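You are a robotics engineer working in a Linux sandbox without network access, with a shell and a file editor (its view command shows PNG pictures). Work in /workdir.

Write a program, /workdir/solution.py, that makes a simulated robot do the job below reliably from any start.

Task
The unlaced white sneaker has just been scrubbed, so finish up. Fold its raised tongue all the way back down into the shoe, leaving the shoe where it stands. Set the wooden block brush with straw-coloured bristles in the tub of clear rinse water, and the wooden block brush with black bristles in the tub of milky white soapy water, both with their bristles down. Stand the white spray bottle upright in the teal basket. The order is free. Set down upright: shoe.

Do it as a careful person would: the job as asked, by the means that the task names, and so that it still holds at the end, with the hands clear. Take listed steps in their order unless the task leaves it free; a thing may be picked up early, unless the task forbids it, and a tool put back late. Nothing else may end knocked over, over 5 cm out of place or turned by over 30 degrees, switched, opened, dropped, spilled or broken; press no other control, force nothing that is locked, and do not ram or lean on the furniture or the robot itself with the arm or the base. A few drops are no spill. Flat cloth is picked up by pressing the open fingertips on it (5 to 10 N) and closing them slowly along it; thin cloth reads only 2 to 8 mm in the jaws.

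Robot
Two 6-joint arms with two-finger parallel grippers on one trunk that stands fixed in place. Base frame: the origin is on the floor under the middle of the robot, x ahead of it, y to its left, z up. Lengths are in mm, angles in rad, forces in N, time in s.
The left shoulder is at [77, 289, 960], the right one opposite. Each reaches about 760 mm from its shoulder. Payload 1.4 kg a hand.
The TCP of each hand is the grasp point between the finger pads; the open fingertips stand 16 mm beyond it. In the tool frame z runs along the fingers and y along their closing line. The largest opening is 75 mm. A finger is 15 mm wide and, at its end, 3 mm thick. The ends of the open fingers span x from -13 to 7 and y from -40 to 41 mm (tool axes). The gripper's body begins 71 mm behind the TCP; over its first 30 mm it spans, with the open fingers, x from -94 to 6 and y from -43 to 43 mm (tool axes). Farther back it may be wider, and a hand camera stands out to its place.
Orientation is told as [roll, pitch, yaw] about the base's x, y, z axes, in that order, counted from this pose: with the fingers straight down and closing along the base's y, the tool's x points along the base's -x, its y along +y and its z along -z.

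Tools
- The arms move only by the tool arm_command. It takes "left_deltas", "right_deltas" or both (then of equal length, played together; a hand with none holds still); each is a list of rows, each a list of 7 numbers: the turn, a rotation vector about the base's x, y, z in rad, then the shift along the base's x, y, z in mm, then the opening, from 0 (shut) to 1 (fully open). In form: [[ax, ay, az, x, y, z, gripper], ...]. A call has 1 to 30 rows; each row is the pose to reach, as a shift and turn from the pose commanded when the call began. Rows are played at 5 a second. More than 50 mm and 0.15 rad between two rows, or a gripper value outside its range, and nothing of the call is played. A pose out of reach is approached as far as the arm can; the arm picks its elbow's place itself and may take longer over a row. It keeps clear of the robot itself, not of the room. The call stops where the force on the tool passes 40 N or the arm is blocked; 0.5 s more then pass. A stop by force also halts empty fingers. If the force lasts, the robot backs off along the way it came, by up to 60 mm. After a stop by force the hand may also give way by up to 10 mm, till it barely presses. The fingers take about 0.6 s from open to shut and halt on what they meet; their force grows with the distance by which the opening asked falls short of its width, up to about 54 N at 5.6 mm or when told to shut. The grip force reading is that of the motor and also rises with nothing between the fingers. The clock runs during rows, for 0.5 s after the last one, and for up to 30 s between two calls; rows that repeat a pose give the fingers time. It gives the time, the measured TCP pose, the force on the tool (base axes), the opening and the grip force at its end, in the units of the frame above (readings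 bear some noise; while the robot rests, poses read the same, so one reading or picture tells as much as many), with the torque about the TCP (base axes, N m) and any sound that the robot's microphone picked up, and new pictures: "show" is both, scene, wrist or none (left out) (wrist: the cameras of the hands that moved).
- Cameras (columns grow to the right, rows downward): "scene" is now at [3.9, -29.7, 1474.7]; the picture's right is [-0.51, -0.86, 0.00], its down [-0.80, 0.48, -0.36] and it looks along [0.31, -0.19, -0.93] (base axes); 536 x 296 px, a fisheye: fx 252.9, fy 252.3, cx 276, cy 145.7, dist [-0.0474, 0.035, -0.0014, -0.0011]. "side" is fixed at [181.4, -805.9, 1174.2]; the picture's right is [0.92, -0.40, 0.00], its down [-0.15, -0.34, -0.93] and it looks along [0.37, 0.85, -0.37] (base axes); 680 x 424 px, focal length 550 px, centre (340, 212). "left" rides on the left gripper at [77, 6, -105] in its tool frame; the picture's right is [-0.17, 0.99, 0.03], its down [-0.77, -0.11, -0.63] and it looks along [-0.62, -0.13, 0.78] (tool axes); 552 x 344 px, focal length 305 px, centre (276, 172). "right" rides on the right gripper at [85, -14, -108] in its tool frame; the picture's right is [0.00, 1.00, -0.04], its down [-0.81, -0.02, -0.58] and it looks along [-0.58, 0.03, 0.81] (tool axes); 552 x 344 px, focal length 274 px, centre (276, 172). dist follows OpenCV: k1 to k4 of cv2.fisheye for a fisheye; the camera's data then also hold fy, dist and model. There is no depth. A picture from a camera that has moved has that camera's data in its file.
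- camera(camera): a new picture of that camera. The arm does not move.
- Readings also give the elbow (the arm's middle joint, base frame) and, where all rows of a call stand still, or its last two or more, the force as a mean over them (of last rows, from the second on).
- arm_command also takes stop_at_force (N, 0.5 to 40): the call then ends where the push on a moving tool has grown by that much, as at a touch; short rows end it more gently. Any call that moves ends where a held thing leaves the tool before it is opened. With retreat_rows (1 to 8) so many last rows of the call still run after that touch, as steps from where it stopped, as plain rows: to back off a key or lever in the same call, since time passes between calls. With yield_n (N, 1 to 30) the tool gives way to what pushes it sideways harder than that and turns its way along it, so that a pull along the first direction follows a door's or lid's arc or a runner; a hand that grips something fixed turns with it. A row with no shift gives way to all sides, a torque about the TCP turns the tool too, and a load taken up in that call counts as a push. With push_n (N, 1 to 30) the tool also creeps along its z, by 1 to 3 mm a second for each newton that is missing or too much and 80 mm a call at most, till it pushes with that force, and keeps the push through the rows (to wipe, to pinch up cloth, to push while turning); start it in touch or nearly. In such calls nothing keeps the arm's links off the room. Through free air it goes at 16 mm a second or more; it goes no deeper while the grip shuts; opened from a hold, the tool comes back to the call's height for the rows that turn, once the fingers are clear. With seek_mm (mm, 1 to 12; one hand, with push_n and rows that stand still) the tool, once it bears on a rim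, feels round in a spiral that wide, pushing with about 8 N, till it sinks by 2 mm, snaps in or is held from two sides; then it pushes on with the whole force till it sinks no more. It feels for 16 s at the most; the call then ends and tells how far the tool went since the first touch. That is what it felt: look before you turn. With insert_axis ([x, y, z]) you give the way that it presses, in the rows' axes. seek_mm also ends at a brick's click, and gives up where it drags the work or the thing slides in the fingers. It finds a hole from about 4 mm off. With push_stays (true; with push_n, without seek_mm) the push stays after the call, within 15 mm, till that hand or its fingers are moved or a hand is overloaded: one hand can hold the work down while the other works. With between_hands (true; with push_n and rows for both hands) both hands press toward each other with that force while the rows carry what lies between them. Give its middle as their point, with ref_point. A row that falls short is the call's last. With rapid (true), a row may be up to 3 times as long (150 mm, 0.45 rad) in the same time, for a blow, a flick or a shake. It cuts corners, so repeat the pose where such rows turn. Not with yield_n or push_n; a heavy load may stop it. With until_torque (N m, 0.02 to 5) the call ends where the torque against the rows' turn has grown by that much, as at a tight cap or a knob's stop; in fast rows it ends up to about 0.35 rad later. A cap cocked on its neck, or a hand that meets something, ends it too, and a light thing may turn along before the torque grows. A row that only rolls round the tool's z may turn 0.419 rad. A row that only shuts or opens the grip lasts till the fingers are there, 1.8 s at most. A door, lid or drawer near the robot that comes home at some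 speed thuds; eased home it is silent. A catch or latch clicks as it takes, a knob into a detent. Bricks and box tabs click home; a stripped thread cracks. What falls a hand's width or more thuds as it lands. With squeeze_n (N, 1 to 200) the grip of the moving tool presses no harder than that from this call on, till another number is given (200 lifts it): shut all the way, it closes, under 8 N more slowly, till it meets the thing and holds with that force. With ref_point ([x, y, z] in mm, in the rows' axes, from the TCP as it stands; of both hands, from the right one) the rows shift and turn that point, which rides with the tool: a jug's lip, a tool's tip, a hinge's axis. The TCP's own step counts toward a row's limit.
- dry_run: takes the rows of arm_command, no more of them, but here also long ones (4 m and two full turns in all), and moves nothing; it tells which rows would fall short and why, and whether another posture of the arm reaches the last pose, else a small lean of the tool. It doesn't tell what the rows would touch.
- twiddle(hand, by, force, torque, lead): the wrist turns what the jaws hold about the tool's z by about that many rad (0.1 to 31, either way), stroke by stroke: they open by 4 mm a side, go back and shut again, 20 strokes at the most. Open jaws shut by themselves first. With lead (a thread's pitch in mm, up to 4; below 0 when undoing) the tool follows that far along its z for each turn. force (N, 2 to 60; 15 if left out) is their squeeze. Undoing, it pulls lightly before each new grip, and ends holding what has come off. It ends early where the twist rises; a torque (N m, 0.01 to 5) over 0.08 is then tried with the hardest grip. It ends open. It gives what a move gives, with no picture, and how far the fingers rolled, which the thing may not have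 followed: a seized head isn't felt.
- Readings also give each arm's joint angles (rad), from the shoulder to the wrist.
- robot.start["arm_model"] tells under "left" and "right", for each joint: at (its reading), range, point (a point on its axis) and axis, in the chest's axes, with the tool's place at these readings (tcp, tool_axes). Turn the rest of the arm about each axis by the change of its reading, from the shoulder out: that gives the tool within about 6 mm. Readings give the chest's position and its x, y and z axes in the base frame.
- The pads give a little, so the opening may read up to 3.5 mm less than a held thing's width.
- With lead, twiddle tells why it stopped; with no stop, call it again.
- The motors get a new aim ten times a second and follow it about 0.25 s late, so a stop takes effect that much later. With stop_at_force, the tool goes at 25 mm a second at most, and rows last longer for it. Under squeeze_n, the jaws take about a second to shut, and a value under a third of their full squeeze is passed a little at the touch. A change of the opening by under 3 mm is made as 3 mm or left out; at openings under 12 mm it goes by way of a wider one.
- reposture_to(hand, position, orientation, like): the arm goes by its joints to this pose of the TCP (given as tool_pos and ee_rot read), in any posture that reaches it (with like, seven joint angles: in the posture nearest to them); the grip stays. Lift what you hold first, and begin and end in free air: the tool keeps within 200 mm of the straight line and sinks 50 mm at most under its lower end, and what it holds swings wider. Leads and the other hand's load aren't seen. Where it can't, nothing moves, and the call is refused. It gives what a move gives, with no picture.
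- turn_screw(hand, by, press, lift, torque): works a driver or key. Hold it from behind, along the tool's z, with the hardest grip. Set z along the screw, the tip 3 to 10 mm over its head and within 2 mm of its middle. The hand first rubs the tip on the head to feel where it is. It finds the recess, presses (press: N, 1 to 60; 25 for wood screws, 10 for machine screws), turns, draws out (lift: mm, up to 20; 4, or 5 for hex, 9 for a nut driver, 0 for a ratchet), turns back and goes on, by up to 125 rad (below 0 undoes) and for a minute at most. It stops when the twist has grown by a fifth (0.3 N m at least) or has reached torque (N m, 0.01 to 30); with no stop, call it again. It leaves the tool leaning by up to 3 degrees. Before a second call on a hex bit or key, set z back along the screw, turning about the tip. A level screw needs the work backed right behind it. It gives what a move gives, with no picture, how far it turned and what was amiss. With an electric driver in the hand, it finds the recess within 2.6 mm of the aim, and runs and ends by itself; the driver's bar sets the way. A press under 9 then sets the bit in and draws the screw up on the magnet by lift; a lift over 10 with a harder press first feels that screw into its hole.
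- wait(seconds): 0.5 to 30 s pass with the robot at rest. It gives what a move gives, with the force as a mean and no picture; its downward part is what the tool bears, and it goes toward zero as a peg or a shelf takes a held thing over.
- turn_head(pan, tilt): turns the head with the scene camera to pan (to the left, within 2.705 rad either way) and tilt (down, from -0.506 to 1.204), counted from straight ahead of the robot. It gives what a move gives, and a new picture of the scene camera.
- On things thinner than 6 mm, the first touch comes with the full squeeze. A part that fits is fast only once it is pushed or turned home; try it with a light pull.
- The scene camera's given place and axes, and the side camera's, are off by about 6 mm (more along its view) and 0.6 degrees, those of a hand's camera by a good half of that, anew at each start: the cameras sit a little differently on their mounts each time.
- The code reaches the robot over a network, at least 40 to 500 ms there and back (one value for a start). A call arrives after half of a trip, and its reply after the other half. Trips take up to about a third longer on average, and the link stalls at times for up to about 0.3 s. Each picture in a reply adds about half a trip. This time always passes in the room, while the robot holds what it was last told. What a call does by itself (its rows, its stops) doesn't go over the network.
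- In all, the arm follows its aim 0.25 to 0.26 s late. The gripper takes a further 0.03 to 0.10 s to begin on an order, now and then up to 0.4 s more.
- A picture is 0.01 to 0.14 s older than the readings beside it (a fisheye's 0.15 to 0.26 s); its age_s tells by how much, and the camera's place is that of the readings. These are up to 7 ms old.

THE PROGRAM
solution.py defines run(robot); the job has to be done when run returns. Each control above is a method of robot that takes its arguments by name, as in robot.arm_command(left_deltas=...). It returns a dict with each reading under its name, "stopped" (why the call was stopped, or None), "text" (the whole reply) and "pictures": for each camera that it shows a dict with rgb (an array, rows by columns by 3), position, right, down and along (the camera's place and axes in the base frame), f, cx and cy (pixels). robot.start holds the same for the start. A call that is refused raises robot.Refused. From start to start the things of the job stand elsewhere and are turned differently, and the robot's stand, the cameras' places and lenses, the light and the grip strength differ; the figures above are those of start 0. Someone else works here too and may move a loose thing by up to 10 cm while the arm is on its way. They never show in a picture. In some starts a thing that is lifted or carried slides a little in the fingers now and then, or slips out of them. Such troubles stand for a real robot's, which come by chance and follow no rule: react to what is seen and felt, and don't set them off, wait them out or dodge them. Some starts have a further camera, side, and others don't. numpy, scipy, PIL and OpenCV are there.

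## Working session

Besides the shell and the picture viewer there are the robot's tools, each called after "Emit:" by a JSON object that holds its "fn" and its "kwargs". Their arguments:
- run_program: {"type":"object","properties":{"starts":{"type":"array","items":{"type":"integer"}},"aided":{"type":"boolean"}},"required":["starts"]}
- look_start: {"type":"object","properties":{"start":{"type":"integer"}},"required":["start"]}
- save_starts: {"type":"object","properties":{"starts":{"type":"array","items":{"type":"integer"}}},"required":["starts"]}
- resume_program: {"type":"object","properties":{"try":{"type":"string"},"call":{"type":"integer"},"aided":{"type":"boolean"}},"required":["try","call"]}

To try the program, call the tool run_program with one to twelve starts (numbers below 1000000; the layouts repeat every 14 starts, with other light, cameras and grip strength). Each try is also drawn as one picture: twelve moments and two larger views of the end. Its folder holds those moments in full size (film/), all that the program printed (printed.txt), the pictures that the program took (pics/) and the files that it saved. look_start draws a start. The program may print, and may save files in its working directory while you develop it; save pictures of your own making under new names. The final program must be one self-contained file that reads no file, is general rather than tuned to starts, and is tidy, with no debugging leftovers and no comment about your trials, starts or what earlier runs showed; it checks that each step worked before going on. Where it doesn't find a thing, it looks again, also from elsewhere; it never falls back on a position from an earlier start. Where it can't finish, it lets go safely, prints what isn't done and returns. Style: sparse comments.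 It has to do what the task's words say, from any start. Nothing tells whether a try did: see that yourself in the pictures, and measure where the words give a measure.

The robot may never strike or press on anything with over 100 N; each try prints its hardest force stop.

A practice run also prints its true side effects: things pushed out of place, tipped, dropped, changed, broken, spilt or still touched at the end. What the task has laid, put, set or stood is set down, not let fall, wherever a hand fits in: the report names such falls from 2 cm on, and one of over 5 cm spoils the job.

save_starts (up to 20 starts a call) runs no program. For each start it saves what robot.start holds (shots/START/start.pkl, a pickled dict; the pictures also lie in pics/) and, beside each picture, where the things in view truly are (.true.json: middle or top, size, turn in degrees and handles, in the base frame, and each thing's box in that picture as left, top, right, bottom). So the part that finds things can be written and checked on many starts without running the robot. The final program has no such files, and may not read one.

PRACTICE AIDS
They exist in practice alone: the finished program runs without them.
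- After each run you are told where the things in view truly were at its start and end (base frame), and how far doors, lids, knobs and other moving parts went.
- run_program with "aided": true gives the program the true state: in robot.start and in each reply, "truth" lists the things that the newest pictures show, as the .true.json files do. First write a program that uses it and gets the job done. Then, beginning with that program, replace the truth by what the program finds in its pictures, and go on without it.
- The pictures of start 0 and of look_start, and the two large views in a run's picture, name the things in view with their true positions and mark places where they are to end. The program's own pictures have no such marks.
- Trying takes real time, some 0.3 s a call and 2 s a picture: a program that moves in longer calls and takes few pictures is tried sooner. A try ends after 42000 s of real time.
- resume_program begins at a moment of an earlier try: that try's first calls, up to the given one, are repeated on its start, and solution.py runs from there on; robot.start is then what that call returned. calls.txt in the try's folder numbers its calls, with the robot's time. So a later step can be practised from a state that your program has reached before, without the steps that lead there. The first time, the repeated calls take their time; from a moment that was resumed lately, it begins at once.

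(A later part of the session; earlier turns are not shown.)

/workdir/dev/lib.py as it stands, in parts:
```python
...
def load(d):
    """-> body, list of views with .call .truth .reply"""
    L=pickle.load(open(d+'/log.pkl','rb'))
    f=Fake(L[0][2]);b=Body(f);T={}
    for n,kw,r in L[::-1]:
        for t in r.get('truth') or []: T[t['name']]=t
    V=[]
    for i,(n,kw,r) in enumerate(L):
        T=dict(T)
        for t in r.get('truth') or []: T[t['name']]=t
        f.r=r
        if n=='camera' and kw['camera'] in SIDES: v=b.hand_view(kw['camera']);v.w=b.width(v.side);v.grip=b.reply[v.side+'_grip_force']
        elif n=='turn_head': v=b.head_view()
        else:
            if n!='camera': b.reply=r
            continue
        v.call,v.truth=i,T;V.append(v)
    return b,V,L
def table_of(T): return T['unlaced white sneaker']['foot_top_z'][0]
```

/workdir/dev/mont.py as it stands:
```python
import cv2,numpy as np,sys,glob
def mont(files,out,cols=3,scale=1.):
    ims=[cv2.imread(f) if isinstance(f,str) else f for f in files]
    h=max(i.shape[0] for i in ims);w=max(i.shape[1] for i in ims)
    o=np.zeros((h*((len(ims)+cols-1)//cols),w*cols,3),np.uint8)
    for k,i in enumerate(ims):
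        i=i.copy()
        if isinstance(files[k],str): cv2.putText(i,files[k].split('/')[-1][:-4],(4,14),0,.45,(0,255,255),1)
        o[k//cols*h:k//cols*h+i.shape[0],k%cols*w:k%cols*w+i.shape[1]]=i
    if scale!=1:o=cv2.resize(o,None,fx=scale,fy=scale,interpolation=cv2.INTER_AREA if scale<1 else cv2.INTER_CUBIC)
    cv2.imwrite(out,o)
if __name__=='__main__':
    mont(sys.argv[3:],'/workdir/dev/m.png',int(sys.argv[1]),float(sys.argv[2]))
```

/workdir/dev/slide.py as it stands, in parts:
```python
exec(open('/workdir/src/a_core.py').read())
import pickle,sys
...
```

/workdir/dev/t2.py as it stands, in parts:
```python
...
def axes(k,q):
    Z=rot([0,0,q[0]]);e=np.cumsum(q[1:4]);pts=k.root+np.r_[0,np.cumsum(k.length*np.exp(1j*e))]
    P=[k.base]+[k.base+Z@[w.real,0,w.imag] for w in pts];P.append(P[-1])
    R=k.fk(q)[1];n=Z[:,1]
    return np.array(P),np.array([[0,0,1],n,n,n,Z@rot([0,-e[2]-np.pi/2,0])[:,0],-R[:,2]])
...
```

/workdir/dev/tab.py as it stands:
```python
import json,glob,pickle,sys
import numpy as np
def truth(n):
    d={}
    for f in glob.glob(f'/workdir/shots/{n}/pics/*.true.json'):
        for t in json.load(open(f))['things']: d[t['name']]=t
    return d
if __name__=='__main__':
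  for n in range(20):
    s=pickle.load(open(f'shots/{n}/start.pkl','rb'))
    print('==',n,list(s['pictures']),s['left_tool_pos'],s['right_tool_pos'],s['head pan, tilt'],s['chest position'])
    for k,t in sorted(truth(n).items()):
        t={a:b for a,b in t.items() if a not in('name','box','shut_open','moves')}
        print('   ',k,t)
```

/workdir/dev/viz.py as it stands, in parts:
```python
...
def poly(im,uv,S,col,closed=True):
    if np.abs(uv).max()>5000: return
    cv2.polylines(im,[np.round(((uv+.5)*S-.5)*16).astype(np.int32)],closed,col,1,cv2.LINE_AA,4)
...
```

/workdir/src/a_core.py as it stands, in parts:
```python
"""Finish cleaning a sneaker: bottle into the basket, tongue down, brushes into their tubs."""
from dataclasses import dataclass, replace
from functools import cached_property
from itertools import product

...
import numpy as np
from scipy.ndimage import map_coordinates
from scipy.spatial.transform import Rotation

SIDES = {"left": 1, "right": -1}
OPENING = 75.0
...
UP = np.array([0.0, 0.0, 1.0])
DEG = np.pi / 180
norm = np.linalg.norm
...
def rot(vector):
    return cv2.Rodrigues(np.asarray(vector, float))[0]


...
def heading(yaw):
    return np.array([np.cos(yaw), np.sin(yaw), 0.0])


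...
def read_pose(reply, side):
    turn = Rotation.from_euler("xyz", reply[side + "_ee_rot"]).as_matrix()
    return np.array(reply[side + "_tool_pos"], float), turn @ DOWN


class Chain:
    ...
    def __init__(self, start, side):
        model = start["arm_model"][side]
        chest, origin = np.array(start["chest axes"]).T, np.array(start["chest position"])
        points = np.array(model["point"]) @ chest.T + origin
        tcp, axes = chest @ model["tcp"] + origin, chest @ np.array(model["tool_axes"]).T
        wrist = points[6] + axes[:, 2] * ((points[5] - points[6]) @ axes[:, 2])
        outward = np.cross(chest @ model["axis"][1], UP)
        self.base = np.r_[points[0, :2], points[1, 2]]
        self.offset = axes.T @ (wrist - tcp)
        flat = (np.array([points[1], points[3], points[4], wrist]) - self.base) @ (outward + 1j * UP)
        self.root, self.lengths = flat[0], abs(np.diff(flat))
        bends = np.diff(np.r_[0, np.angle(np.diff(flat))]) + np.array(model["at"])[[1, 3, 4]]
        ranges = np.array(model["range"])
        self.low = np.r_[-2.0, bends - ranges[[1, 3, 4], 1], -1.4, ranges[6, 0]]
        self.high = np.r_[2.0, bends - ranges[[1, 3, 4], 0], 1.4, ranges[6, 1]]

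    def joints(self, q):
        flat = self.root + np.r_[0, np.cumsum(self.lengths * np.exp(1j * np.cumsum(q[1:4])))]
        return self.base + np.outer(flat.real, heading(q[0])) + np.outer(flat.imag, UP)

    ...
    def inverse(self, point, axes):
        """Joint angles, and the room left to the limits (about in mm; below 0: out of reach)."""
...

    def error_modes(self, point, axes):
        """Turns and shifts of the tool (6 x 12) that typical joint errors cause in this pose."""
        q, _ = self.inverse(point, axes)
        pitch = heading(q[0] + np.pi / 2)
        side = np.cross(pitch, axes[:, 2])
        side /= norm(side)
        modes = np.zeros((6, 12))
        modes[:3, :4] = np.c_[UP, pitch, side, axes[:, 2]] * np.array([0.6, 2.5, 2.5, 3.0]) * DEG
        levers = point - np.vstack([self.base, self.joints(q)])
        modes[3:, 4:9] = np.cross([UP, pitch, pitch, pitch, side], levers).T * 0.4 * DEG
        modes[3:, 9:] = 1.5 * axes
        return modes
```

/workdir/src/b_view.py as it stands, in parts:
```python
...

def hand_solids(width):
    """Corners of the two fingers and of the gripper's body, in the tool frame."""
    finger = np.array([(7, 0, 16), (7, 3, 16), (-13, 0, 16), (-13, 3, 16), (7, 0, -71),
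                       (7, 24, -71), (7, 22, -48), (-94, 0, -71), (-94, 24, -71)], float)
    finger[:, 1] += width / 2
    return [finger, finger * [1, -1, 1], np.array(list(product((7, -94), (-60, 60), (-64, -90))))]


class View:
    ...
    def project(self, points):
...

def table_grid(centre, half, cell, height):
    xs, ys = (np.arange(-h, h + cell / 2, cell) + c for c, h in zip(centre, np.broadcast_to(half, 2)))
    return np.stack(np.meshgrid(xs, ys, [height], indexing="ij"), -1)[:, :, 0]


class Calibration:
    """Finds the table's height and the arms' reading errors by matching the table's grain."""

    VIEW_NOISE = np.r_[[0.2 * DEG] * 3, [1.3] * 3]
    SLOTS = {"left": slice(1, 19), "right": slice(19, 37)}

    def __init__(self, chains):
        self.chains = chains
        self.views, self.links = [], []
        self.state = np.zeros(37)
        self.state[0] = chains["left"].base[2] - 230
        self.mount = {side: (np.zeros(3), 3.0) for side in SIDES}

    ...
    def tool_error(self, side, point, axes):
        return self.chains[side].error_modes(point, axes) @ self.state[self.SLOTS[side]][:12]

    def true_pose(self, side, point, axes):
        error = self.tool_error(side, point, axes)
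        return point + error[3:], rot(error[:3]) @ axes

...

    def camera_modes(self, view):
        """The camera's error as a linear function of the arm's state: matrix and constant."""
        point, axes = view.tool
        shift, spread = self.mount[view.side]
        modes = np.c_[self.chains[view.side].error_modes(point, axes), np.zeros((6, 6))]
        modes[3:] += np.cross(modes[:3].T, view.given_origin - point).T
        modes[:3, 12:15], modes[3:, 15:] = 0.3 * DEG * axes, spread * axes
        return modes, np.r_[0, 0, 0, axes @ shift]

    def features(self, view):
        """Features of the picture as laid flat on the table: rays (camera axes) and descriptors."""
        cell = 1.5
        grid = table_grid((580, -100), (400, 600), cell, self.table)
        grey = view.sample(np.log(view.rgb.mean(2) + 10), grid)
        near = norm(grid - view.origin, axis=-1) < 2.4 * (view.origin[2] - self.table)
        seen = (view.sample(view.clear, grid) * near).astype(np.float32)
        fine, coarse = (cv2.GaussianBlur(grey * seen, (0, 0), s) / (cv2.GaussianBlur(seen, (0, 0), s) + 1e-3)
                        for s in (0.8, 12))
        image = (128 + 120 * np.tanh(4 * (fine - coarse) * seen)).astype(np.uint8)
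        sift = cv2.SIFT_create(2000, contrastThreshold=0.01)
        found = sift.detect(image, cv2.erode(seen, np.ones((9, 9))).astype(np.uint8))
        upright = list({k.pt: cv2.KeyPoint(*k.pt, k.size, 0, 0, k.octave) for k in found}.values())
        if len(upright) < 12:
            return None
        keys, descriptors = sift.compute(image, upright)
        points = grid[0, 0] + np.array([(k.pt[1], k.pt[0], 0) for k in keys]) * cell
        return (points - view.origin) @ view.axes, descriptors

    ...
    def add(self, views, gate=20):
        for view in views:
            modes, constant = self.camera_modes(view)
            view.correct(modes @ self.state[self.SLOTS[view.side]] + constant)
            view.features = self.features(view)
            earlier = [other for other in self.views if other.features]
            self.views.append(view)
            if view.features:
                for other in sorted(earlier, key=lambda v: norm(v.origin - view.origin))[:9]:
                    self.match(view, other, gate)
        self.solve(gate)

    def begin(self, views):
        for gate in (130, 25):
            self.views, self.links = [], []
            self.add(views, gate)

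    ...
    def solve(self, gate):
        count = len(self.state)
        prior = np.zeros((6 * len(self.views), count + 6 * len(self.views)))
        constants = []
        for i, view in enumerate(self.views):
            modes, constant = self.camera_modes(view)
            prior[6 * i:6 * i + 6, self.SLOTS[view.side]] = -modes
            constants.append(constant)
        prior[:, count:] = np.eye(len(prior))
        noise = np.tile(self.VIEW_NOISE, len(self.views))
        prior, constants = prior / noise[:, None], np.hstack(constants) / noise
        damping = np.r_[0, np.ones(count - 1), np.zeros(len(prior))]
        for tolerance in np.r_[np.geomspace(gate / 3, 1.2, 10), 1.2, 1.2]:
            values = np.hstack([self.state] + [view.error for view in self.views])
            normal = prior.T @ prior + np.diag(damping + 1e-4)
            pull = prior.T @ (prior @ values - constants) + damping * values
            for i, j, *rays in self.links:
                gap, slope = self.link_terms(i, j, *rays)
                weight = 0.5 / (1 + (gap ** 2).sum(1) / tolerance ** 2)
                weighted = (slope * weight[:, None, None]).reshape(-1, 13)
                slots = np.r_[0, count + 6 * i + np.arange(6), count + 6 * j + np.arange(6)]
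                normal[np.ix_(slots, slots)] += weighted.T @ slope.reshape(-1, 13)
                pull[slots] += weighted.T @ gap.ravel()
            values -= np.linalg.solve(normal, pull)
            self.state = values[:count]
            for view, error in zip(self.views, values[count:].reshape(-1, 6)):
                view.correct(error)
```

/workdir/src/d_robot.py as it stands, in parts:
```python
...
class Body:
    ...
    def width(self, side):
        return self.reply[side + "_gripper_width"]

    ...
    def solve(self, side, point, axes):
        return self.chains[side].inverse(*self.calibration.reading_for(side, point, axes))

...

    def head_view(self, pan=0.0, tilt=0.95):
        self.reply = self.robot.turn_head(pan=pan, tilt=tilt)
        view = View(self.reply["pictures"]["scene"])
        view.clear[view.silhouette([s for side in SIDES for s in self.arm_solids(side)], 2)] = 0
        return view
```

```bash
cd /workdir && python3 - <<'E'
p='/workdir/src/a_core.py';s=open(p).read()
a=s.index('    def error_modes')
s=s[:a]+'''    def jacobian(self, point, axes):
        q, _ = self.inverse(point, axes)
        pitch = heading(q[0] + np.pi / 2)
        side = np.cross(pitch, axes[:, 2])
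        turns = np.array([UP, pitch, pitch, pitch, side / norm(side), axes[:, 2]])
        levers = point - np.vstack([self.base, self.joints(q)[[0, 1, 2, 3, 3]]])
        return np.c_[turns, np.cross(turns, levers)].T

    def error_modes(self, point, axes):
        """Turns and shifts of the tool (6 x 10) from joint offsets, sag and a shifted base."""
        jacobian = self.jacobian(point, axes)
        sag = jacobian[:, 1] * (self.home[5, 1] - jacobian[5, 1]) / 400
        jacobian[3:] -= self.home[3:]
        offsets = jacobian * np.array([0.45, 0.4, 0.55, 2.5, 2.0, 3.0])
        return np.c_[offsets * DEG, sag * 0.4 * DEG, np.eye(6, 3, -3) * [1.2, 3.7, 1.0]]


'''
s=s.replace('''1.4, ranges[6, 1]]
''','''1.4, ranges[6, 1]]
        self.home = self.jacobian(*read_pose(start, side))
''')
open(p,'w').write(s)
p='/workdir/src/b_view.py';s=open(p).read()
s=s.replace('slice(1, 19), "right": slice(19, 37)','slice(1, 17), "right": slice(17, 33)').replace('np.zeros(37)','np.zeros(33)').replace('[self.SLOTS[side]][:12]','[self.SLOTS[side]][:10]').replace('modes[:3, 12:15], modes[3:, 15:]','modes[:3, 10:13], modes[3:, 13:]')
open(p,'w').write(s)
E
cat > dev/t6.py <<'E'
exec(open('/workdir/dev/lib.py').read())
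cv2.setNumThreads(1)
def job(d):
    b,V,L=load(d);H=[v for v in V if v.side];c=b.calibration
    z=table_of(V[0].truth)
    c.begin(H[:10]);out='%s table %.1f '%(d[-7:],c.table-z);E=[];ys=[]
    for v in H[10:]:
        if v.grip<5:
            m,k=c.camera_modes(v);pred=m@c.state[c.SLOTS[v.side]]+k;n=len(c.links)
            c.add([v]);E.append(v.error-pred)
    E=np.sqrt((np.array(E)**2).mean(0));out+='%.1f pred rot %s pos %s'%(c.table-z,np.round(E[:3]/DEG*10),E[3:])
    for i,(n,kw,r) in enumerate(L):
        for h in SIDES:
            if n=='arm_command' and h+'_deltas' in kw and r[h+'_grip_force']>10 and len(kw[h+'_deltas'])>2:
                p0,R0=read_pose(r,h);p,R=c.true_pose(h,p0,R0)
                for t in r['truth']:
                    if t['name'] in('black bristle brush','pale shoe brush','shoe cleaner bottle') and norm(t['centre']-p)<70: ys.append(((t['centre']-p)@R)[1])
    return out+' y '+str(np.round(ys).astype(int))+' sag %s mount %s %s'%(c.state[[7,23]],c.state[14:17]*3,c.state[30:]*3)
from multiprocessing import Pool
for o in Pool(2).imap(job,sorted(glob.glob('runs/00[567]*'))): print(o)
E
time OMP_NUM_THREADS=1 OPENBLAS_NUM_THREADS=1 python3 dev/t6.py
```

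```text
_start1 table -2.5 -1.5 pred rot [2. 2. 1.] pos [0.9 1.7 0.8] y [-2  0 -3 -1 -1 -1 -1 -1 -1 -1 -1 -1 -3 -4 -2 -3 -3 -4 -3 -4 -4 -4 -4 -3  0 -1 -2 -3 -3 -3 -3 -2 -3 -2 -3 -3 -2] sag [1.  1.1] mount [ 1.6 -2.6 -0.9] [ 4.3  0.5 -4.5]
_start0 table 0.4 -0.3 pred rot [2. 2. 1.] pos [1.  1.2 1.2] y [ 4  4  4  4 -2 -1  7  7  6  7  8  8] sag [0.9 1.8] mount [ 1.2 -4.2 -2.4] [-1.6 -0.1  1. ]
_start2 table -3.9 -0.8 pred rot [1. 2. 1.] pos [0.9 0.9 0.6] y [ 2  0  1  2  1  1 -1 -1  1  0  0 -1] sag [1.3 1.2] mount [ 0.   1.8 -3.1] [-1.6 -1.7 -2.7]
_start3 table -4.6 0.1 pred rot [2. 1. 1.] pos [0.9 1.3 1.1] y [-1 -1 -3 -2 -1  0  2  2  1  1 -1  0] sag [1.4 1. ] mount [-2.8 -1.1 -3.1] [ 1.7  0.8 -5.6]
_start4 table -6.6 -3.1 pred rot [2. 2. 2.] pos [0.8 1.1 0.6] y [-3 -2 -3 -1 -2 -2  0  0  4  2] sag [0.8 1.2] mount [-0.7 -3.1 -2.4] [ 4.1 -1.8 -5.4]
_start5 table 0.2 -0.1 pred rot [1. 1. 1.] pos [0.8 0.7 1. ] y [-1 -1 -2 -2  2  1  1  1  1  1 -2 -2] sag [0.9 1. ] mount [-1.3 -1.3 -0.4] [ 0.5  1.5 -0.6]
_start6 table -0.6 -1.3 pred rot [1. 2. 1.] pos [0.9 1.2 0.5] y [-1 -1 -4 -4 -4 -3  1  1  1  1 -3 -3] sag [1.1 0.9] mount [ 2.3 -0.5  1.3] [-0.8 -0.  -2.2]
start10 table -1.7 -0.2 pred rot [2. 2. 1.] pos [1.  1.  0.9] y [ 0  1 -2 -1  2  1 -1 -2] sag [0.8 0.9] mount [-4.3 -1.7 -1.7] [-0.6 -2.1 -3.8]
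start11 table 1.1 1.0 pred rot [1. 2. 2.] pos [0.9 1.  0.8] y [-1 -1 -3 -3  1  2  1  0  1  0 -1 -1] sag [0.5 1.3] mount [-2.1 -1.9  0.2] [-0.7 -0.3  0.1]
start12 table 7.8 1.3 pred rot [2. 3. 2.] pos [1.7 1.7 1. ] y [ 5  4  7  8  0  1  8  8 -5 -3  7  6] sag [1. 1.] mount [-0.1  0.5  1.3] [-7.7  3.2  4.2]
start13 table 4.5 1.5 pred rot [1. 1. 1.] pos [0.8 1.2 0.9] y [ 0 -1 -1  0 -2 -1  0 -1  0  0 -1 -2] sag [1.2 0.8] mount [-0.   0.1 -2.3] [-3.4 -0.   5.6]
_start7 table -0.9 0.8 pred rot [2. 2. 1.] pos [1.4 1.  1.1] y [ 1  1  3  2  0  2 -3 -2 -2 -1 -2 -2] sag [1.4 2.4] mount [ 3.3  2.  -5.3] [-3.6  3.6  1.1]
_start8 table 1.2 3.3 pred rot [1. 2. 1.] pos [0.7 1.3 0.7] y [-1  0 -1 -1  0  0  1  1  1  0 -1 -1] sag [1.1 0.7] mount [-1.5  3.1 -2.2] [ 1.5 -1.7  0.8]
_start9 table -2.0 -0.4 pred rot [1. 1. 2.] pos [0.8 1.3 0.9] y [0 0 1 1 1 0 1 0 0] sag [1.1 1. ] mount [ 2.5 -0.1 -2.6] [-0.7  1.3 -2. ]
real	1m44.562s
user	3m17.372s
sys	0m2.707s
```

```bash
cd /workdir && cat > dev/t9.py <<'E'
exec(open('/workdir/dev/lib.py').read())
from viz import poly
ims=[]
for d in ['runs/006_start0','runs/007_start12']:
    b,V,L=load(d)
    for h in SIDES:
        H=[v for v in V if v.side==h and v.w>74][:5];v=H[0]
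        m=np.exp(np.mean([np.log(u.rgb+8) for u in H],0))
        S=3;im=cv2.resize(np.clip(255*(m/160)**.7,0,255).astype(np.uint8)[...,::-1],None,fx=S,fy=S,interpolation=cv2.INTER_CUBIC)
        p,R=v.tool
        for sg in(1,-1):
            for e in([(7,0,-50),(7,0,16),(-13,0,16),(-60,0,-40)],[(7,0,16),(7,3,16),(7,22,-48)]):
                P=np.array(e,float);P[:,1]=sg*(P[:,1]+v.w/2)
                poly(im,v.project(p+P@R.T),S,(0,255,0),False)
        ims.append(im[100*S:290*S,110*S:430*S])
mont(ims,'dev/m.png',2)
E
python3 dev/t9.py
```

```text
(no output)
```

View /workdir/dev/m.png

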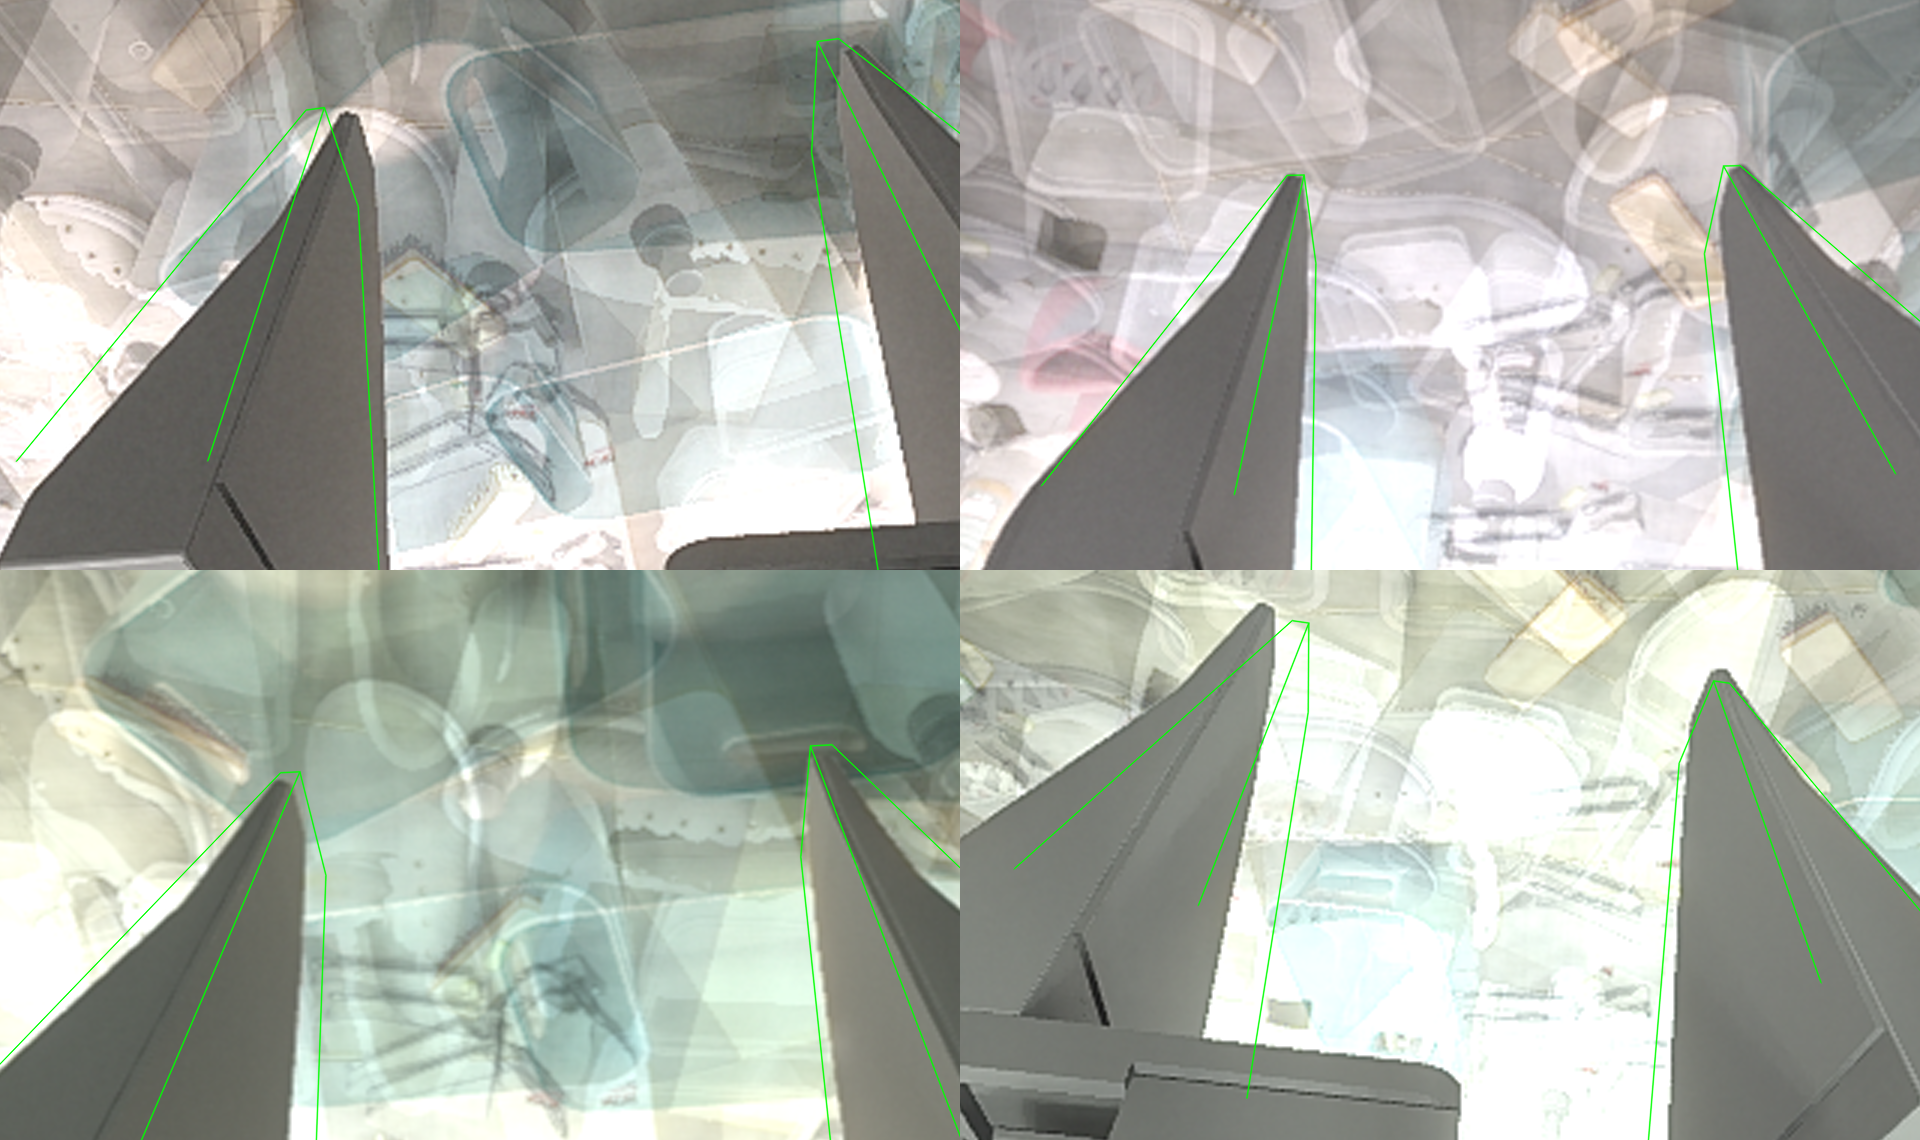

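```bash
cd /workdir && python3 - <<'E'
p='/workdir/src/b_view.py';s=open(p).read()
a=s.index('def hand_solids');b=s.index('def table_grid')
s=s[:a]+'''def finger_solids(width):
    """The two fingers as convex solids (their corners), in the tool frame."""
    tip, knee = [(7, 0.5, 16), (7, 2.6, 16), (-12, 0.5, 16)], [(7, 0.5, -6), (7, 6.5, -6), (-28, 0.5, -6)]
    root = [(7, 0.5, -48), (7, 21.5, -48), (-60, 0.5, -48)]
    return [(np.array(part) + [0, width / 2, 0]) * [1, sign, 1]
            for part, sign in product((tip + knee, knee + root), (-1, 1))]


def hand_solids(width):
    roots = [np.array(list(product((7, -94), sign * (width / 2 + np.array([0, 24])), (-48, -71))))
             for sign in (-1, 1)]
    return finger_solids(width) + roots + [np.array(list(product((7, -94), (-60, 60), (-64, -90))))]


class View:
    """A hand camera's picture and pose, which calibration may correct."""

    def __init__(self, picture, side, tool):
        self.side, self.tool = side, tool
        self.logs = np.log(np.asarray(picture["rgb"], np.float32) + 10)
        self.focal, self.middle = picture["f"], np.array([picture["cx"], picture["cy"]]) - 0.5
        self.given_axes = np.array([picture[key] for key in ("right", "down", "along")], float).T
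        self.given_origin = np.array(picture["position"], float)
        self.clear = np.ones(self.logs.shape[:2], np.uint8)
        self.cues = {"light": self.logs.mean(2)}
        self.correct(np.zeros(6))

    def correct(self, error):
        self.error = error
        self.axes, self.origin = rot(error[:3]) @ self.given_axes, self.given_origin + error[3:]

    def project(self, points):
        local = (points - self.origin) @ self.axes
        return local[..., :2] * self.focal / np.maximum(local[..., 2:], 5) + self.middle

    def sample(self, image, points):
        """The image's values at an array (rows x columns x 3) of points in the room."""
        return pick(image, self.project(points))

    def silhouette(self, solids, margin=0):
        mask = np.zeros(self.clear.shape, np.uint8)
        for solid in solids:
            ahead = solid[(solid - self.origin) @ self.axes[:, 2] > 15]
            if len(ahead) > 2:
                hull = cv2.convexHull(np.round(self.project(ahead)).astype(np.int32))
                cv2.fillConvexPoly(mask, hull, 1)
                if margin:
                    cv2.polylines(mask, [hull], True, 1, 2 * margin)
        return mask > 0

    def outline(self, solids, spacing=4):
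        """Points round the solids' joint silhouette: as blends of their corners, and outward normals."""
        corners = self.project(np.vstack(solids))
        ends = np.cumsum([0] + [len(solid) for solid in solids])
        hulls = [a + cv2.convexHull(corners[a:b].astype(np.float32), returnPoints=False).ravel()
                 for a, b in zip(ends, ends[1:])]
        sides = [corners[np.roll(hull, -1)] - corners[hull] for hull in hulls]
        outward = [side[:, ::-1] * [1, -1] / (norm(side, axis=1)[:, None] + 1e-9) for side in sides]
        blends, normals, unit = [], [], np.eye(len(corners))
        for hull, side, normal in zip(hulls, sides, outward):
            marks = np.r_[0, np.cumsum(norm(side, axis=1))]
            stops = np.arange(1, marks[-1], max(spacing, marks[-1] / 200))
            share, index = np.modf(np.interp(stops, marks, np.arange(len(marks))))
            index, share = index.astype(int) % len(hull), share[:, None]
            blend = unit[hull[index]] * (1 - share) + unit[np.roll(hull, -1)[index]] * share
            beyond = blend @ corners + normal[index]
            free = np.all([(beyond @ n.T - (corners[h] * n).sum(1)).max(1) > 0 for h, n in zip(hulls, outward)], 0)
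            blends.append(blend[free])
            normals.append(normal[index][free])
        return np.vstack(blends), np.vstack(normals)

    def edges(self, cue, pixels, normals, reach):
        """Where the cue drops most along each normal within reach (pixels), and by how much."""
        steps = np.arange(-int(reach) - 2, int(reach) + 3)
        profile = pick(self.cues[cue], pixels[:, None] + normals[:, None] * steps[:, None])
        drop = profile[:, :-2] - profile[:, 2:]
        before, here, after = drop[:, :-2], drop[:, 1:-1], drop[:, 2:]
        merit = np.tanh(here / 0.6) * np.exp(-(steps[2:-2] / reach) ** 2) * (here >= np.maximum(before, after))
        best = np.arange(len(pixels)), merit.argmax(1)
        between = (after - before)[best] / np.maximum(2 * (2 * here - before - after)[best], 1e-3)
        return steps[2:-2][best[1]] + np.clip(between, -0.5, 0.5), here[best] * (merit[best] > 0)


def pick(image, pixels):
    return cv2.remap(image, pixels.astype(np.float32), None, cv2.INTER_LINEAR)


def fit_outline(shape, count, sights, reaches):
    """Fits a shape to edges in pictures; gives its values and the share of its outline that is borne out.

    shape(values) gives convex solids by the cue that marks them; its values are in units of their spread.
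    sights are views with masks of where the shape may show; reaches (mm) narrow the search step by step.
    """
    values, found, sought = np.zeros(count), 0, 0
    for reach in reaches:
        parts, nudged = shape(values), [shape(values + 0.02 * step) for step in np.eye(count)]
        normal, pull, found, sought = np.eye(count), -values, 0, 0
        for cue, solids in parts.items():
            corners = np.array([np.vstack(part[cue]) for part in [parts] + nudged])
            for view, clear in sights:
                blend, normals = view.outline(solids)
                pixels = view.project(blend @ corners)
                seen = pick(clear, pixels[:1])[0] > 0 if len(blend) else []
                if not np.any(seen):
                    continue
                pixels, normals = pixels[:, seen], normals[seen]
                scale = view.focal / norm(corners[0].mean(0) - view.origin)
                span = max(reach * scale, 2.5)
                miss, drop = view.edges(cue, pixels[0], normals, span)
                trust = np.clip(drop / 0.15 - 0.4, 0, 1) / (1 + (1.6 * miss / span) ** 4)
                slope = ((pixels[1:] - pixels[0]) * normals).sum(2) / 0.02
                weighted = slope * trust / (0.5 * (span ** 2 + 4) * (1 + len(miss) / 40))
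                normal, pull = normal + weighted @ slope.T, pull + weighted @ miss
                found, sought = found + trust.sum(), sought + len(trust)
        values = values + np.linalg.solve(normal, pull)
    return values, found / (sought + 10)


'''+s[b:]
s=s.replace("np.log(view.rgb.mean(2) + 10)",'view.logs.mean(2)')
open(p,'w').write(s)
p='/workdir/src/d_robot.py';s=open(p).read()
s=s[:s.index('    def head_view')]+'\n'
open(p,'w').write(s)
p='/workdir/dev/lib.py';s=open(p).read()
s=s.replace("        elif n=='turn_head': v=b.head_view()\n","").replace("v.w=b.width(v.side);","v.w=b.width(v.side);v.rgb=r['pictures'][v.side]['rgb'];")
open(p,'w').write(s)
E
cat > dev/t10.py <<'E'
exec(open('/workdir/dev/lib.py').read())
import copy
np.set_printoptions(precision=2)
I=[]
for d in sorted(glob.glob('runs/00[567]*')):
    b,V,L=load(d)
    for h in SIDES:
        H=[v for v in V if v.side==h and v.w>74][:5];v=copy.copy(H[0])
        v.cues={'dark':-3*np.mean([u.cues['light'] for u in H],0)};p,R=v.tool
        v.origin=(v.given_origin-p)@R;v.axes=R.T@v.given_axes;v.o0=v.origin;v.d=d;v.logs=None;v.rgb=None
        I.append(v)
ones=np.ones((344,552),np.uint8)
g0=np.array([.5,2.6,16,-12,-6,6.5,21.5,-60,16.]);gs=np.array([.5,1,1,3,4,2,2,8,1.])
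def fs(g,w):
    y0,a0,zt,b0,zk,a1,a2,b2,zb=g;bk=b0+(b2-b0)*(zb-zk)/(zb+48)
    tip,knee,root=[(7,y0,zt),(7,a0,zt),(b0,y0,zb)],[(7,y0,zk),(7,a1,zk),(bk,y0,zk)],[(7,y0,-48),(7,a2,-48),(b2,y0,-48)]
    return [(np.array(part) + [0, w / 2, 0]) * [1, sign, 1] for part, sign in product((tip + knee, knee + root), (-1, 1))]
g=g0
for it in range(6):
    M=[]
    for v in I:
        v.origin=v.o0
        v.m=(~v.silhouette([np.array(list(product((7,-94),(-70,70),(-40,-90))))])).astype(np.uint8)
        x,sc=fit_outline(lambda x:{'dark':[s-4*x for s in fs(g,75)]},3,[(v,v.m)],(10,8,6,4,3,2,1.5,1))
        M.append(np.r_[4*x,sc])
    M=np.array(M)
    for v,m in zip(I,M): v.origin=v.o0+m[:3]-M[:,:3].mean(0)*[1,0,1]
    x,sc=fit_outline(lambda x:{'dark':fs(g+gs*x,75)},9,[(v,v.m) for v in I],(3,2,1.5,1));g=g+gs*x
    print(M.mean(0),M.std(0),g,sc)
for v,m in zip(I,M): print(v.d[-7:],v.side,m,v.w)
E
python3 dev/t10.py
```

```text
[-0.12 -0.16  2.22  0.72] [2.39 1.97 1.91 0.05] [  0.34   2.33  15.45  -6.9   -9.4    6.35  22.04 -54.72  15.9 ] 0.915811091739892
[-0.06 -0.18  0.19  0.88] [2.58 1.98 2.82 0.03] [  0.2    2.34  15.08  -5.45 -10.44   6.66  22.15 -54.82  15.96] 0.9651458157862659
[-0.01 -0.18  0.05  0.89] [2.58 1.98 2.83 0.03] [  0.15   2.34  14.99  -5.12 -10.88   6.79  22.19 -54.98  15.96] 0.9659329724299971
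[-0.   -0.17  0.01  0.89] [2.58 1.98 2.83 0.04] [  0.15   2.33  14.92  -5.07 -11.04   6.84  22.19 -54.98  15.99] 0.9656552948242472
[-0.01 -0.17  0.03  0.89] [2.58 1.98 2.81 0.03] [  0.16   2.31  14.92  -5.07 -11.26   6.91  22.21 -55.01  16.01] 0.9673554447148702
[-0.   -0.17  0.01  0.89] [2.58 1.98 2.82 0.03] [  0.16   2.31  14.93  -5.08 -11.24   6.91  22.21 -55.06  16.02] 0.9674034729538332
_start1 left [ 1.88 -2.32  0.29  0.88] 75.0
_start1 right [ 5.03  0.1  -2.57  0.91] 75.0
_start0 left [ 2.18 -4.18 -2.28  0.85] 74.9
_start0 right [-1.71 -0.07  1.67  0.91] 74.9
_start2 left [ 1.26  3.07 -1.41  0.89] 75.0
_start2 right [-1.67 -1.55 -1.9   0.92] 75.0
_start3 left [-2.36 -1.55 -2.17  0.81] 75.1
_start3 right [ 0.72  1.   -4.54  0.89] 75.1
_start4 left [-0.29 -2.93 -3.01  0.91] 75.0
_start4 right [ 3.57 -1.61 -5.7   0.88] 75.0
_start5 left [-1.1  -1.48  0.97  0.92] 75.0
_start5 right [0.61 0.95 0.58 0.92] 75.0
_start6 left [3.56 0.5  1.73 0.9 ] 75.0
_start6 right [-0.17 -0.05 -1.38  0.92] 75.0
start10 left [-3.43 -2.4   0.14  0.91] 74.9
start10 right [-1.19 -1.93 -2.19  0.92] 74.9
start11 left [-3.35 -2.39  3.32  0.9 ] 75.0
start11 right [-0.08 -0.04  2.02  0.9 ] 75.0
start12 left [-0.43  0.62  2.52  0.89] 75.0
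start12 right [-7.18  4.18  5.73  0.88] 75.0
start13 left [ 0.61 -0.04  0.12  0.84] 75.0
start13 right [-2.01 -0.09  6.18  0.89] 75.0
_start7 left [ 3.27  1.59 -3.28  0.88] 74.9
_start7 right [-2.42  2.86  1.57  0.92] 74.9
_start8 left [-1.33  3.2   0.34  0.78] 75.0
_start8 right [ 1.42 -1.74  4.16  0.9 ] 75.0
_start9 left [3.19 0.52 0.16 0.87] 75.0
_start9 right [ 1.29  0.9  -0.9   0.9 ] 75.0
```

```bash
cd /workdir && python3 - <<'E'
p='/workdir/src/b_view.py';s=open(p).read()
s=s.replace('''[(7, 0.5, 16), (7, 2.6, 16), (-12, 0.5, 16)], [(7, 0.5, -6), (7, 6.5, -6), (-28, 0.5, -6)]
    root = [(7, 0.5, -48), (7, 21.5, -48), (-60, 0.5, -48)]''','''[(7, 0, 14.5), (7, 2.3, 14.5), (-5, 0, 15)], [(7, 0, -12), (7, 7, -12), (-26, 0, -12)]
    root = [(7, 0, -48), (7, 22, -48), (-54, 0, -48)]''')
s=s.replace('''        self.state = np.zeros(33)
        self.state[0] = chains["left"].base[2] - 230
        self.mount = {side: (np.zeros(3), 3.0) for side in SIDES}
''','''        self.expected = np.r_[chains["left"].base[2] - 230, np.tile(4 * np.eye(16)[6], 2)]
        self.state = self.expected.copy()
''')
a=s.index('    def camera_modes');b=s.index('    def features')
s=s[:a]+'''    def camera_modes(self, view):
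        """The camera's error as a linear function of the arm's state."""
        point, axes = view.tool
        modes = np.c_[self.chains[view.side].error_modes(point, axes), np.zeros((6, 6))]
        modes[3:] += np.cross(modes[:3].T, view.given_origin - point).T
        modes[:3, 10:13], modes[3:, 13:] = 0.3 * DEG * axes, axes
        return modes

    def find_mount(self, views):
        """The camera's shift on its bracket, from where the open fingers show in its pictures."""
        view, (point, axes) = copy(views[0]), views[0].tool
        view.cues = {"dark": -np.mean([other.logs.sum(2) for other in views], 0)}
        clear = (~view.silhouette([point + hand_solids(OPENING)[-1] @ axes.T], 30)).astype(np.uint8)
        shift, score = fit_outline(lambda v: {"dark": [point + (s - 4 * v) @ axes.T for s in finger_solids(OPENING)]},
                                   3, [(view, clear)], (10, 8, 6, 4, 3, 2, 1, 1))
        if score > 0.6:
            self.expected[self.SLOTS[view.side]][13:] = 4 * shift

'''+s[b:]
s=s.replace('''            modes, constant = self.camera_modes(view)
            view.correct(modes @ self.state[self.SLOTS[view.side]] + constant)
''','''            view.correct(self.camera_modes(view) @ self.state[self.SLOTS[view.side]])
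''')
s=s.replace('''    def begin(self, views):
''','''    def begin(self, views):
        for side in SIDES:
            self.find_mount([view for view in views if view.side == side])
''')
s=s.replace('''        constants = []
        for i, view in enumerate(self.views):
            modes, constant = self.camera_modes(view)
            prior[6 * i:6 * i + 6, self.SLOTS[view.side]] = -modes
            constants.append(constant)
''','''        for i, view in enumerate(self.views):
            prior[6 * i:6 * i + 6, self.SLOTS[view.side]] = -self.camera_modes(view)
''')
s=s.replace('''        noise = np.tile(self.VIEW_NOISE, len(self.views))
        prior, constants = prior / noise[:, None], np.hstack(constants) / noise
''','''        prior /= np.tile(self.VIEW_NOISE, len(self.views))[:, None]
        expected = np.r_[self.expected, np.zeros(len(prior))]
''').replace("pull = prior.T @ (prior @ values - constants) + damping * values","pull = prior.T @ prior @ values + damping * (values - expected)")
s=s.replace("[0.2 * DEG] * 3, [1.3] * 3","[0.16 * DEG] * 3, [0.9] * 3")
open(p,'w').write(s)
p='/workdir/src/a_core.py';s=open(p).read()
s=s.replace("sag * 0.4 * DEG","sag * 0.11 * DEG").replace("from dataclasses","from copy import copy\nfrom dataclasses").replace("from functools import cached_property\n","").replace("from scipy.ndimage import map_coordinates\n","")
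open(p,'w').write(s)
E
cat > dev/cache.py <<'E'
exec(open('/workdir/dev/lib.py').read())
cv2.setNumThreads(1)
def job(d):
    b,V,L=load(d);c=b.calibration
    z=table_of(V[0].truth)
    c.begin(V[:10]);out='%s table %.1f '%(d[-7:],c.table-z)
    first=(c.state.copy(),[v.error for v in V[:10]])
    for v in V[10:]:
        if v.grip<5: c.add([v])
    for v in V[10:]:
        if v.grip>=5: v.correct(c.camera_modes(v)@c.state[c.SLOTS[v.side]])
    pickle.dump((first,(c.state,[v.error for v in V])),open(d+'/cal.pkl','wb'))
    return out+'%.1f mount %s %s'%(c.table-z,(c.state-c.expected)[14:17],(c.state-c.expected)[30:])
from multiprocessing import Pool
for o in Pool(2).imap(job,sys.argv[1:]): print(o)
E
cat >> dev/lib.py <<'E'
def cached(d,which=1):
    b,V,L=load(d);st,E=pickle.load(open(d+'/cal.pkl','rb'))[which]
    b.calibration.state=st;V=V[:len(E)]
    for v,e in zip(V,E): v.correct(e)
    return b,V
E
export OMP_NUM_THREADS=1 OPENBLAS_NUM_THREADS=1; time python3 dev/cache.py runs/00[567]*
```

```text
_start1 table -2.7 -2.3 mount [-0.2 -0.3 -0.6] [-0.3  0.1 -1.4]
_start0 table 0.2 -0.5 mount [-0.5  0.  -0.4] [ 0.  -0.3 -0.3]
_start2 table -1.8 -1.6 mount [-0.8 -0.6 -1.1] [ 0.2 -0.1 -0.4]
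_start3 table -1.4 -0.3 mount [-0.2  0.2 -0.7] [ 0.9 -0.5 -1.5]
_start4 table -2.2 -2.4 mount [ 0.1 -0.1 -0.5] [ 0.8 -0.1 -0.7]
_start5 table -0.6 -0.8 mount [ 0.1  0.2 -0.2] [ 0.2  0.1 -0.8]
_start6 table -4.7 -1.9 mount [-0.1 -0.5  0.1] [-0.4  0.2 -0.9]
start10 table -1.0 -1.0 mount [-0.8  0.2 -0.6] [ 0.2 -0.1 -0.7]
start11 table -1.3 -0.6 mount [ 1.1 -0.1 -0.5] [-0.4 -0.4 -0.6]
start12 table 2.9 0.1 mount [ 0.2 -0.2 -0.3] [-0.6 -0.5  0.1]
start13 table -0.6 -0.3 mount [ 0.1 -0.1 -1.3] [-0.8  0.1 -0. ]
_start7 table -0.3 0.6 mount [ 0.2  0.1 -1.3] [-0.9  0.6 -0. ]
_start8 table -1.0 1.2 mount [ 0.3  0.3 -0.8] [-0.4 -0.6 -1.2]
_start9 table -3.3 -1.6 mount [-0.3 -0.3 -1.5] [-1.3  0.2 -0.7]
real	1m39.972s
user	3m10.739s
sys	0m2.485s
```

```bash
cd /workdir && sed -i 's/\[(7, 0, 14.5), (7, 2.3, 14.5), (-5, 0, 15)\], \[(7, 0, -12), (7, 7, -12), (-26, 0, -12)\]/[(7, 0, 13.5), (7, 2.3, 13.5), (-5, 0, 14)], [(7, 0, -13), (7, 7, -13), (-26, 0, -13)]/; s/root = \[(7, 0, -48), (7, 22, -48), (-54, 0, -48)\]/root = [(7, 0, -49), (7, 22, -49), (-54, 0, -49)]/' src/b_view.py && cat > dev/t11.py <<'E'
exec(open('/workdir/dev/lib.py').read())
np.set_printoptions(precision=2)
R={}
for d in sorted(glob.glob('runs/00[567]*')):
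    b,V=cached(d);z=table_of(V[0].truth)
    for h in SIDES:
        tabs=[]
        for v in [v for v in V[:10] if v.side==h]:
            g=table_grid((450,-50),(180,350),6,z);m=v.sample(v.clear,g)>0
            tabs.append(np.median(v.sample(v.logs,g)[m],0))
        ref=np.median(tabs,0);print(d[-7:],h[0],np.exp(ref)-10,np.exp(np.mean(tabs,1)).round()-10,end=' ' if h=='left' else '\n')
        for v in [v for v in V[:10] if v.side==h]:
            for key,zs,sh,off in(('pale shoe brush',1,.3,0),('black bristle brush',1,.3,0),('teal basket',.9,.35,0),('soapy water box',.35,.2,0),('rinse water box',.35,.2,0),('unlaced white sneaker',.4,.25,0),('shoe cleaner bottle',.7,.25,0)):
                t=v.truth[key];u=np.linspace(-sh,sh,7);P=np.stack(np.meshgrid(u*t['size'][0],u*t['size'][1],[zs*t['size'][2]]),-1)[:,:,0]@rot([0,0,t['yaw']*DEG]).T+np.r_[t['centre'][:2],z]
                m=v.sample(v.clear,P)>0
                if m.mean()>.8: R.setdefault(key,[]).append(np.r_[np.median(v.sample(v.logs,P)[m],0)-ref,ref])
for k,a in R.items():
    a=np.array(a);f=np.c_[a[:,:3].mean(1),a[:,0]-a[:,2],a[:,0]-a[:,1],a[:,1]-a[:,2]]
    print('%22s'%k,len(a),*[n+str(np.percentile(f[:,i],[2,20,50,80,98])) for i,n in enumerate(['L','R-B','R-G','G-B'])])
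E
python3 dev/t11.py
```

```text
_start1 l [82.33 72.68 61.99] [82. 72. 64. 79. 67.] _start1 r [75.76 68.92 59.4 ] [65. 64. 68. 69. 68.]
_start0 l [81.71 72.38 63.95] [70. 72. 60. 74. 78.] _start0 r [65.35 59.68 55.42] [57. 60. 72. 70. 56.]
_start2 l [87.94 82.58 71.86] [85. 78. 79. 86. 81.] _start2 r [87.21 79.05 70.06] [77. 79. 79. 93. 71.]
_start3 l [131.33 127.86 110.54] [121. 134. 114. 123. 138.] _start3 r [102.73 102.55 100.09] [ 88.  83. 102. 146. 108.]
_start4 l [86.62 84.55 71.06] [80. 82. 77. 86. 79.] _start4 r [65.43 63.77 57.55] [62. 62. 57. 73. 68.]
_start5 l [78.47 79.22 73.55] [71. 70. 83. 87. 78.] _start5 r [84.37 83.17 83.65] [ 66.  72.  84. 102.  87.]
_start6 l [86.76 80.06 70.5 ] [88. 79. 75. 89. 71.] _start6 r [60.9  56.04 50.31] [48. 62. 47. 57. 56.]
start10 l [95.71 90.46 75.47] [ 85.  81.  96. 108.  87.] start10 r [ 99.12 100.21  93.32] [ 77.  73.  99. 119.  98.]
start11 l [96.86 96.77 90.88] [102.  81.  71. 110.  95.] start11 r [99.78 93.76 83.76] [ 92.  87.  89. 120.  99.]
start12 l [83.44 84.95 68.1 ] [87. 72. 67. 78. 87.] start12 r [91.29 95.72 78.05] [ 73.  76. 113. 116.  88.]
start13 l [98.74 83.59 72.63] [87. 74. 82. 85. 84.] start13 r [81.75 76.56 61.9 ] [67. 73. 67. 82. 75.]
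_start7 l [133.04 124.2  112.97] [134. 113. 123. 121. 124.] _start7 r [121.18 114.22  97.2 ] [110. 104.  93. 128. 118.]
_start8 l [104.53 109.04  86.82] [100. 100.  90.  96. 112.] _start8 r [126.48 127.75 114.98] [ 87.  66. 124. 143. 124.]
_start9 l [90.12 91.07 92.93] [ 89.  91.  85. 105. 105.] _start9 r [89.73 85.16 79.56] [ 83.  80.  84. 110. 107.]
   black bristle brush 76 L[0.13 0.47 0.66 0.78 0.98] R-B[0.06 0.37 0.5  0.64 0.85] R-G[0.05 0.11 0.16 0.22 0.35] G-B[0.   0.23 0.33 0.46 0.58]
           teal basket 38 L[-0.96 -0.55 -0.38 -0.13  0.42] R-B[-0.9  -0.81 -0.75 -0.67 -0.64] R-G[-0.7  -0.63 -0.59 -0.51 -0.47] G-B[-0.24 -0.2  -0.16 -0.13 -0.09]
       soapy water box 75 L[0.52 0.8  0.99 1.14 1.3 ] R-B[-0.2  -0.18 -0.14 -0.09 -0.01] R-G[-0.09 -0.07 -0.04 -0.    0.08] G-B[-0.17 -0.13 -0.1  -0.08  0.01]
       rinse water box 85 L[0.17 0.57 0.72 0.87 0.95] R-B[-0.21 -0.18 -0.16 -0.11 -0.03] R-G[-0.09 -0.07 -0.05 -0.03  0.05] G-B[-0.15 -0.13 -0.1  -0.07 -0.03]
   shoe cleaner bottle 48 L[0.12 0.62 0.8  1.01 1.19] R-B[-0.18 -0.17 -0.15 -0.1  -0.07] R-G[-0.08 -0.07 -0.04 -0.02  0.01] G-B[-0.14 -0.12 -0.1  -0.08 -0.04]
       pale shoe brush 56 L[0.37 0.7  0.91 1.01 1.1 ] R-B[-0.1   0.04  0.14  0.23  0.32] R-G[-0.08 -0.02  0.05  0.09  0.16] G-B[-0.03  0.02  0.08  0.14  0.21]
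 unlaced white sneaker 80 L[0.33 0.58 0.81 1.01 1.18] R-B[-0.18 -0.11 -0.06 -0.02  0.07] R-G[-0.08 -0.05 -0.02  0.01  0.09] G-B[-0.16 -0.07 -0.04 -0.01  0.03]
```

```bash
cd /workdir && cat > dev/t12.py <<'E'
exec(open('/workdir/dev/lib.py').read())
ims=[]
for d in sys.argv[1:]:
    b,V=cached(d,0)
    ims+=[v.rgb[...,::-1] for v in V]
mont(ims,'dev/m.png',5,.68)
E
python3 dev/t12.py runs/006_start3 runs/007_start8 runs/007_start12
```

```text
(no output)
```

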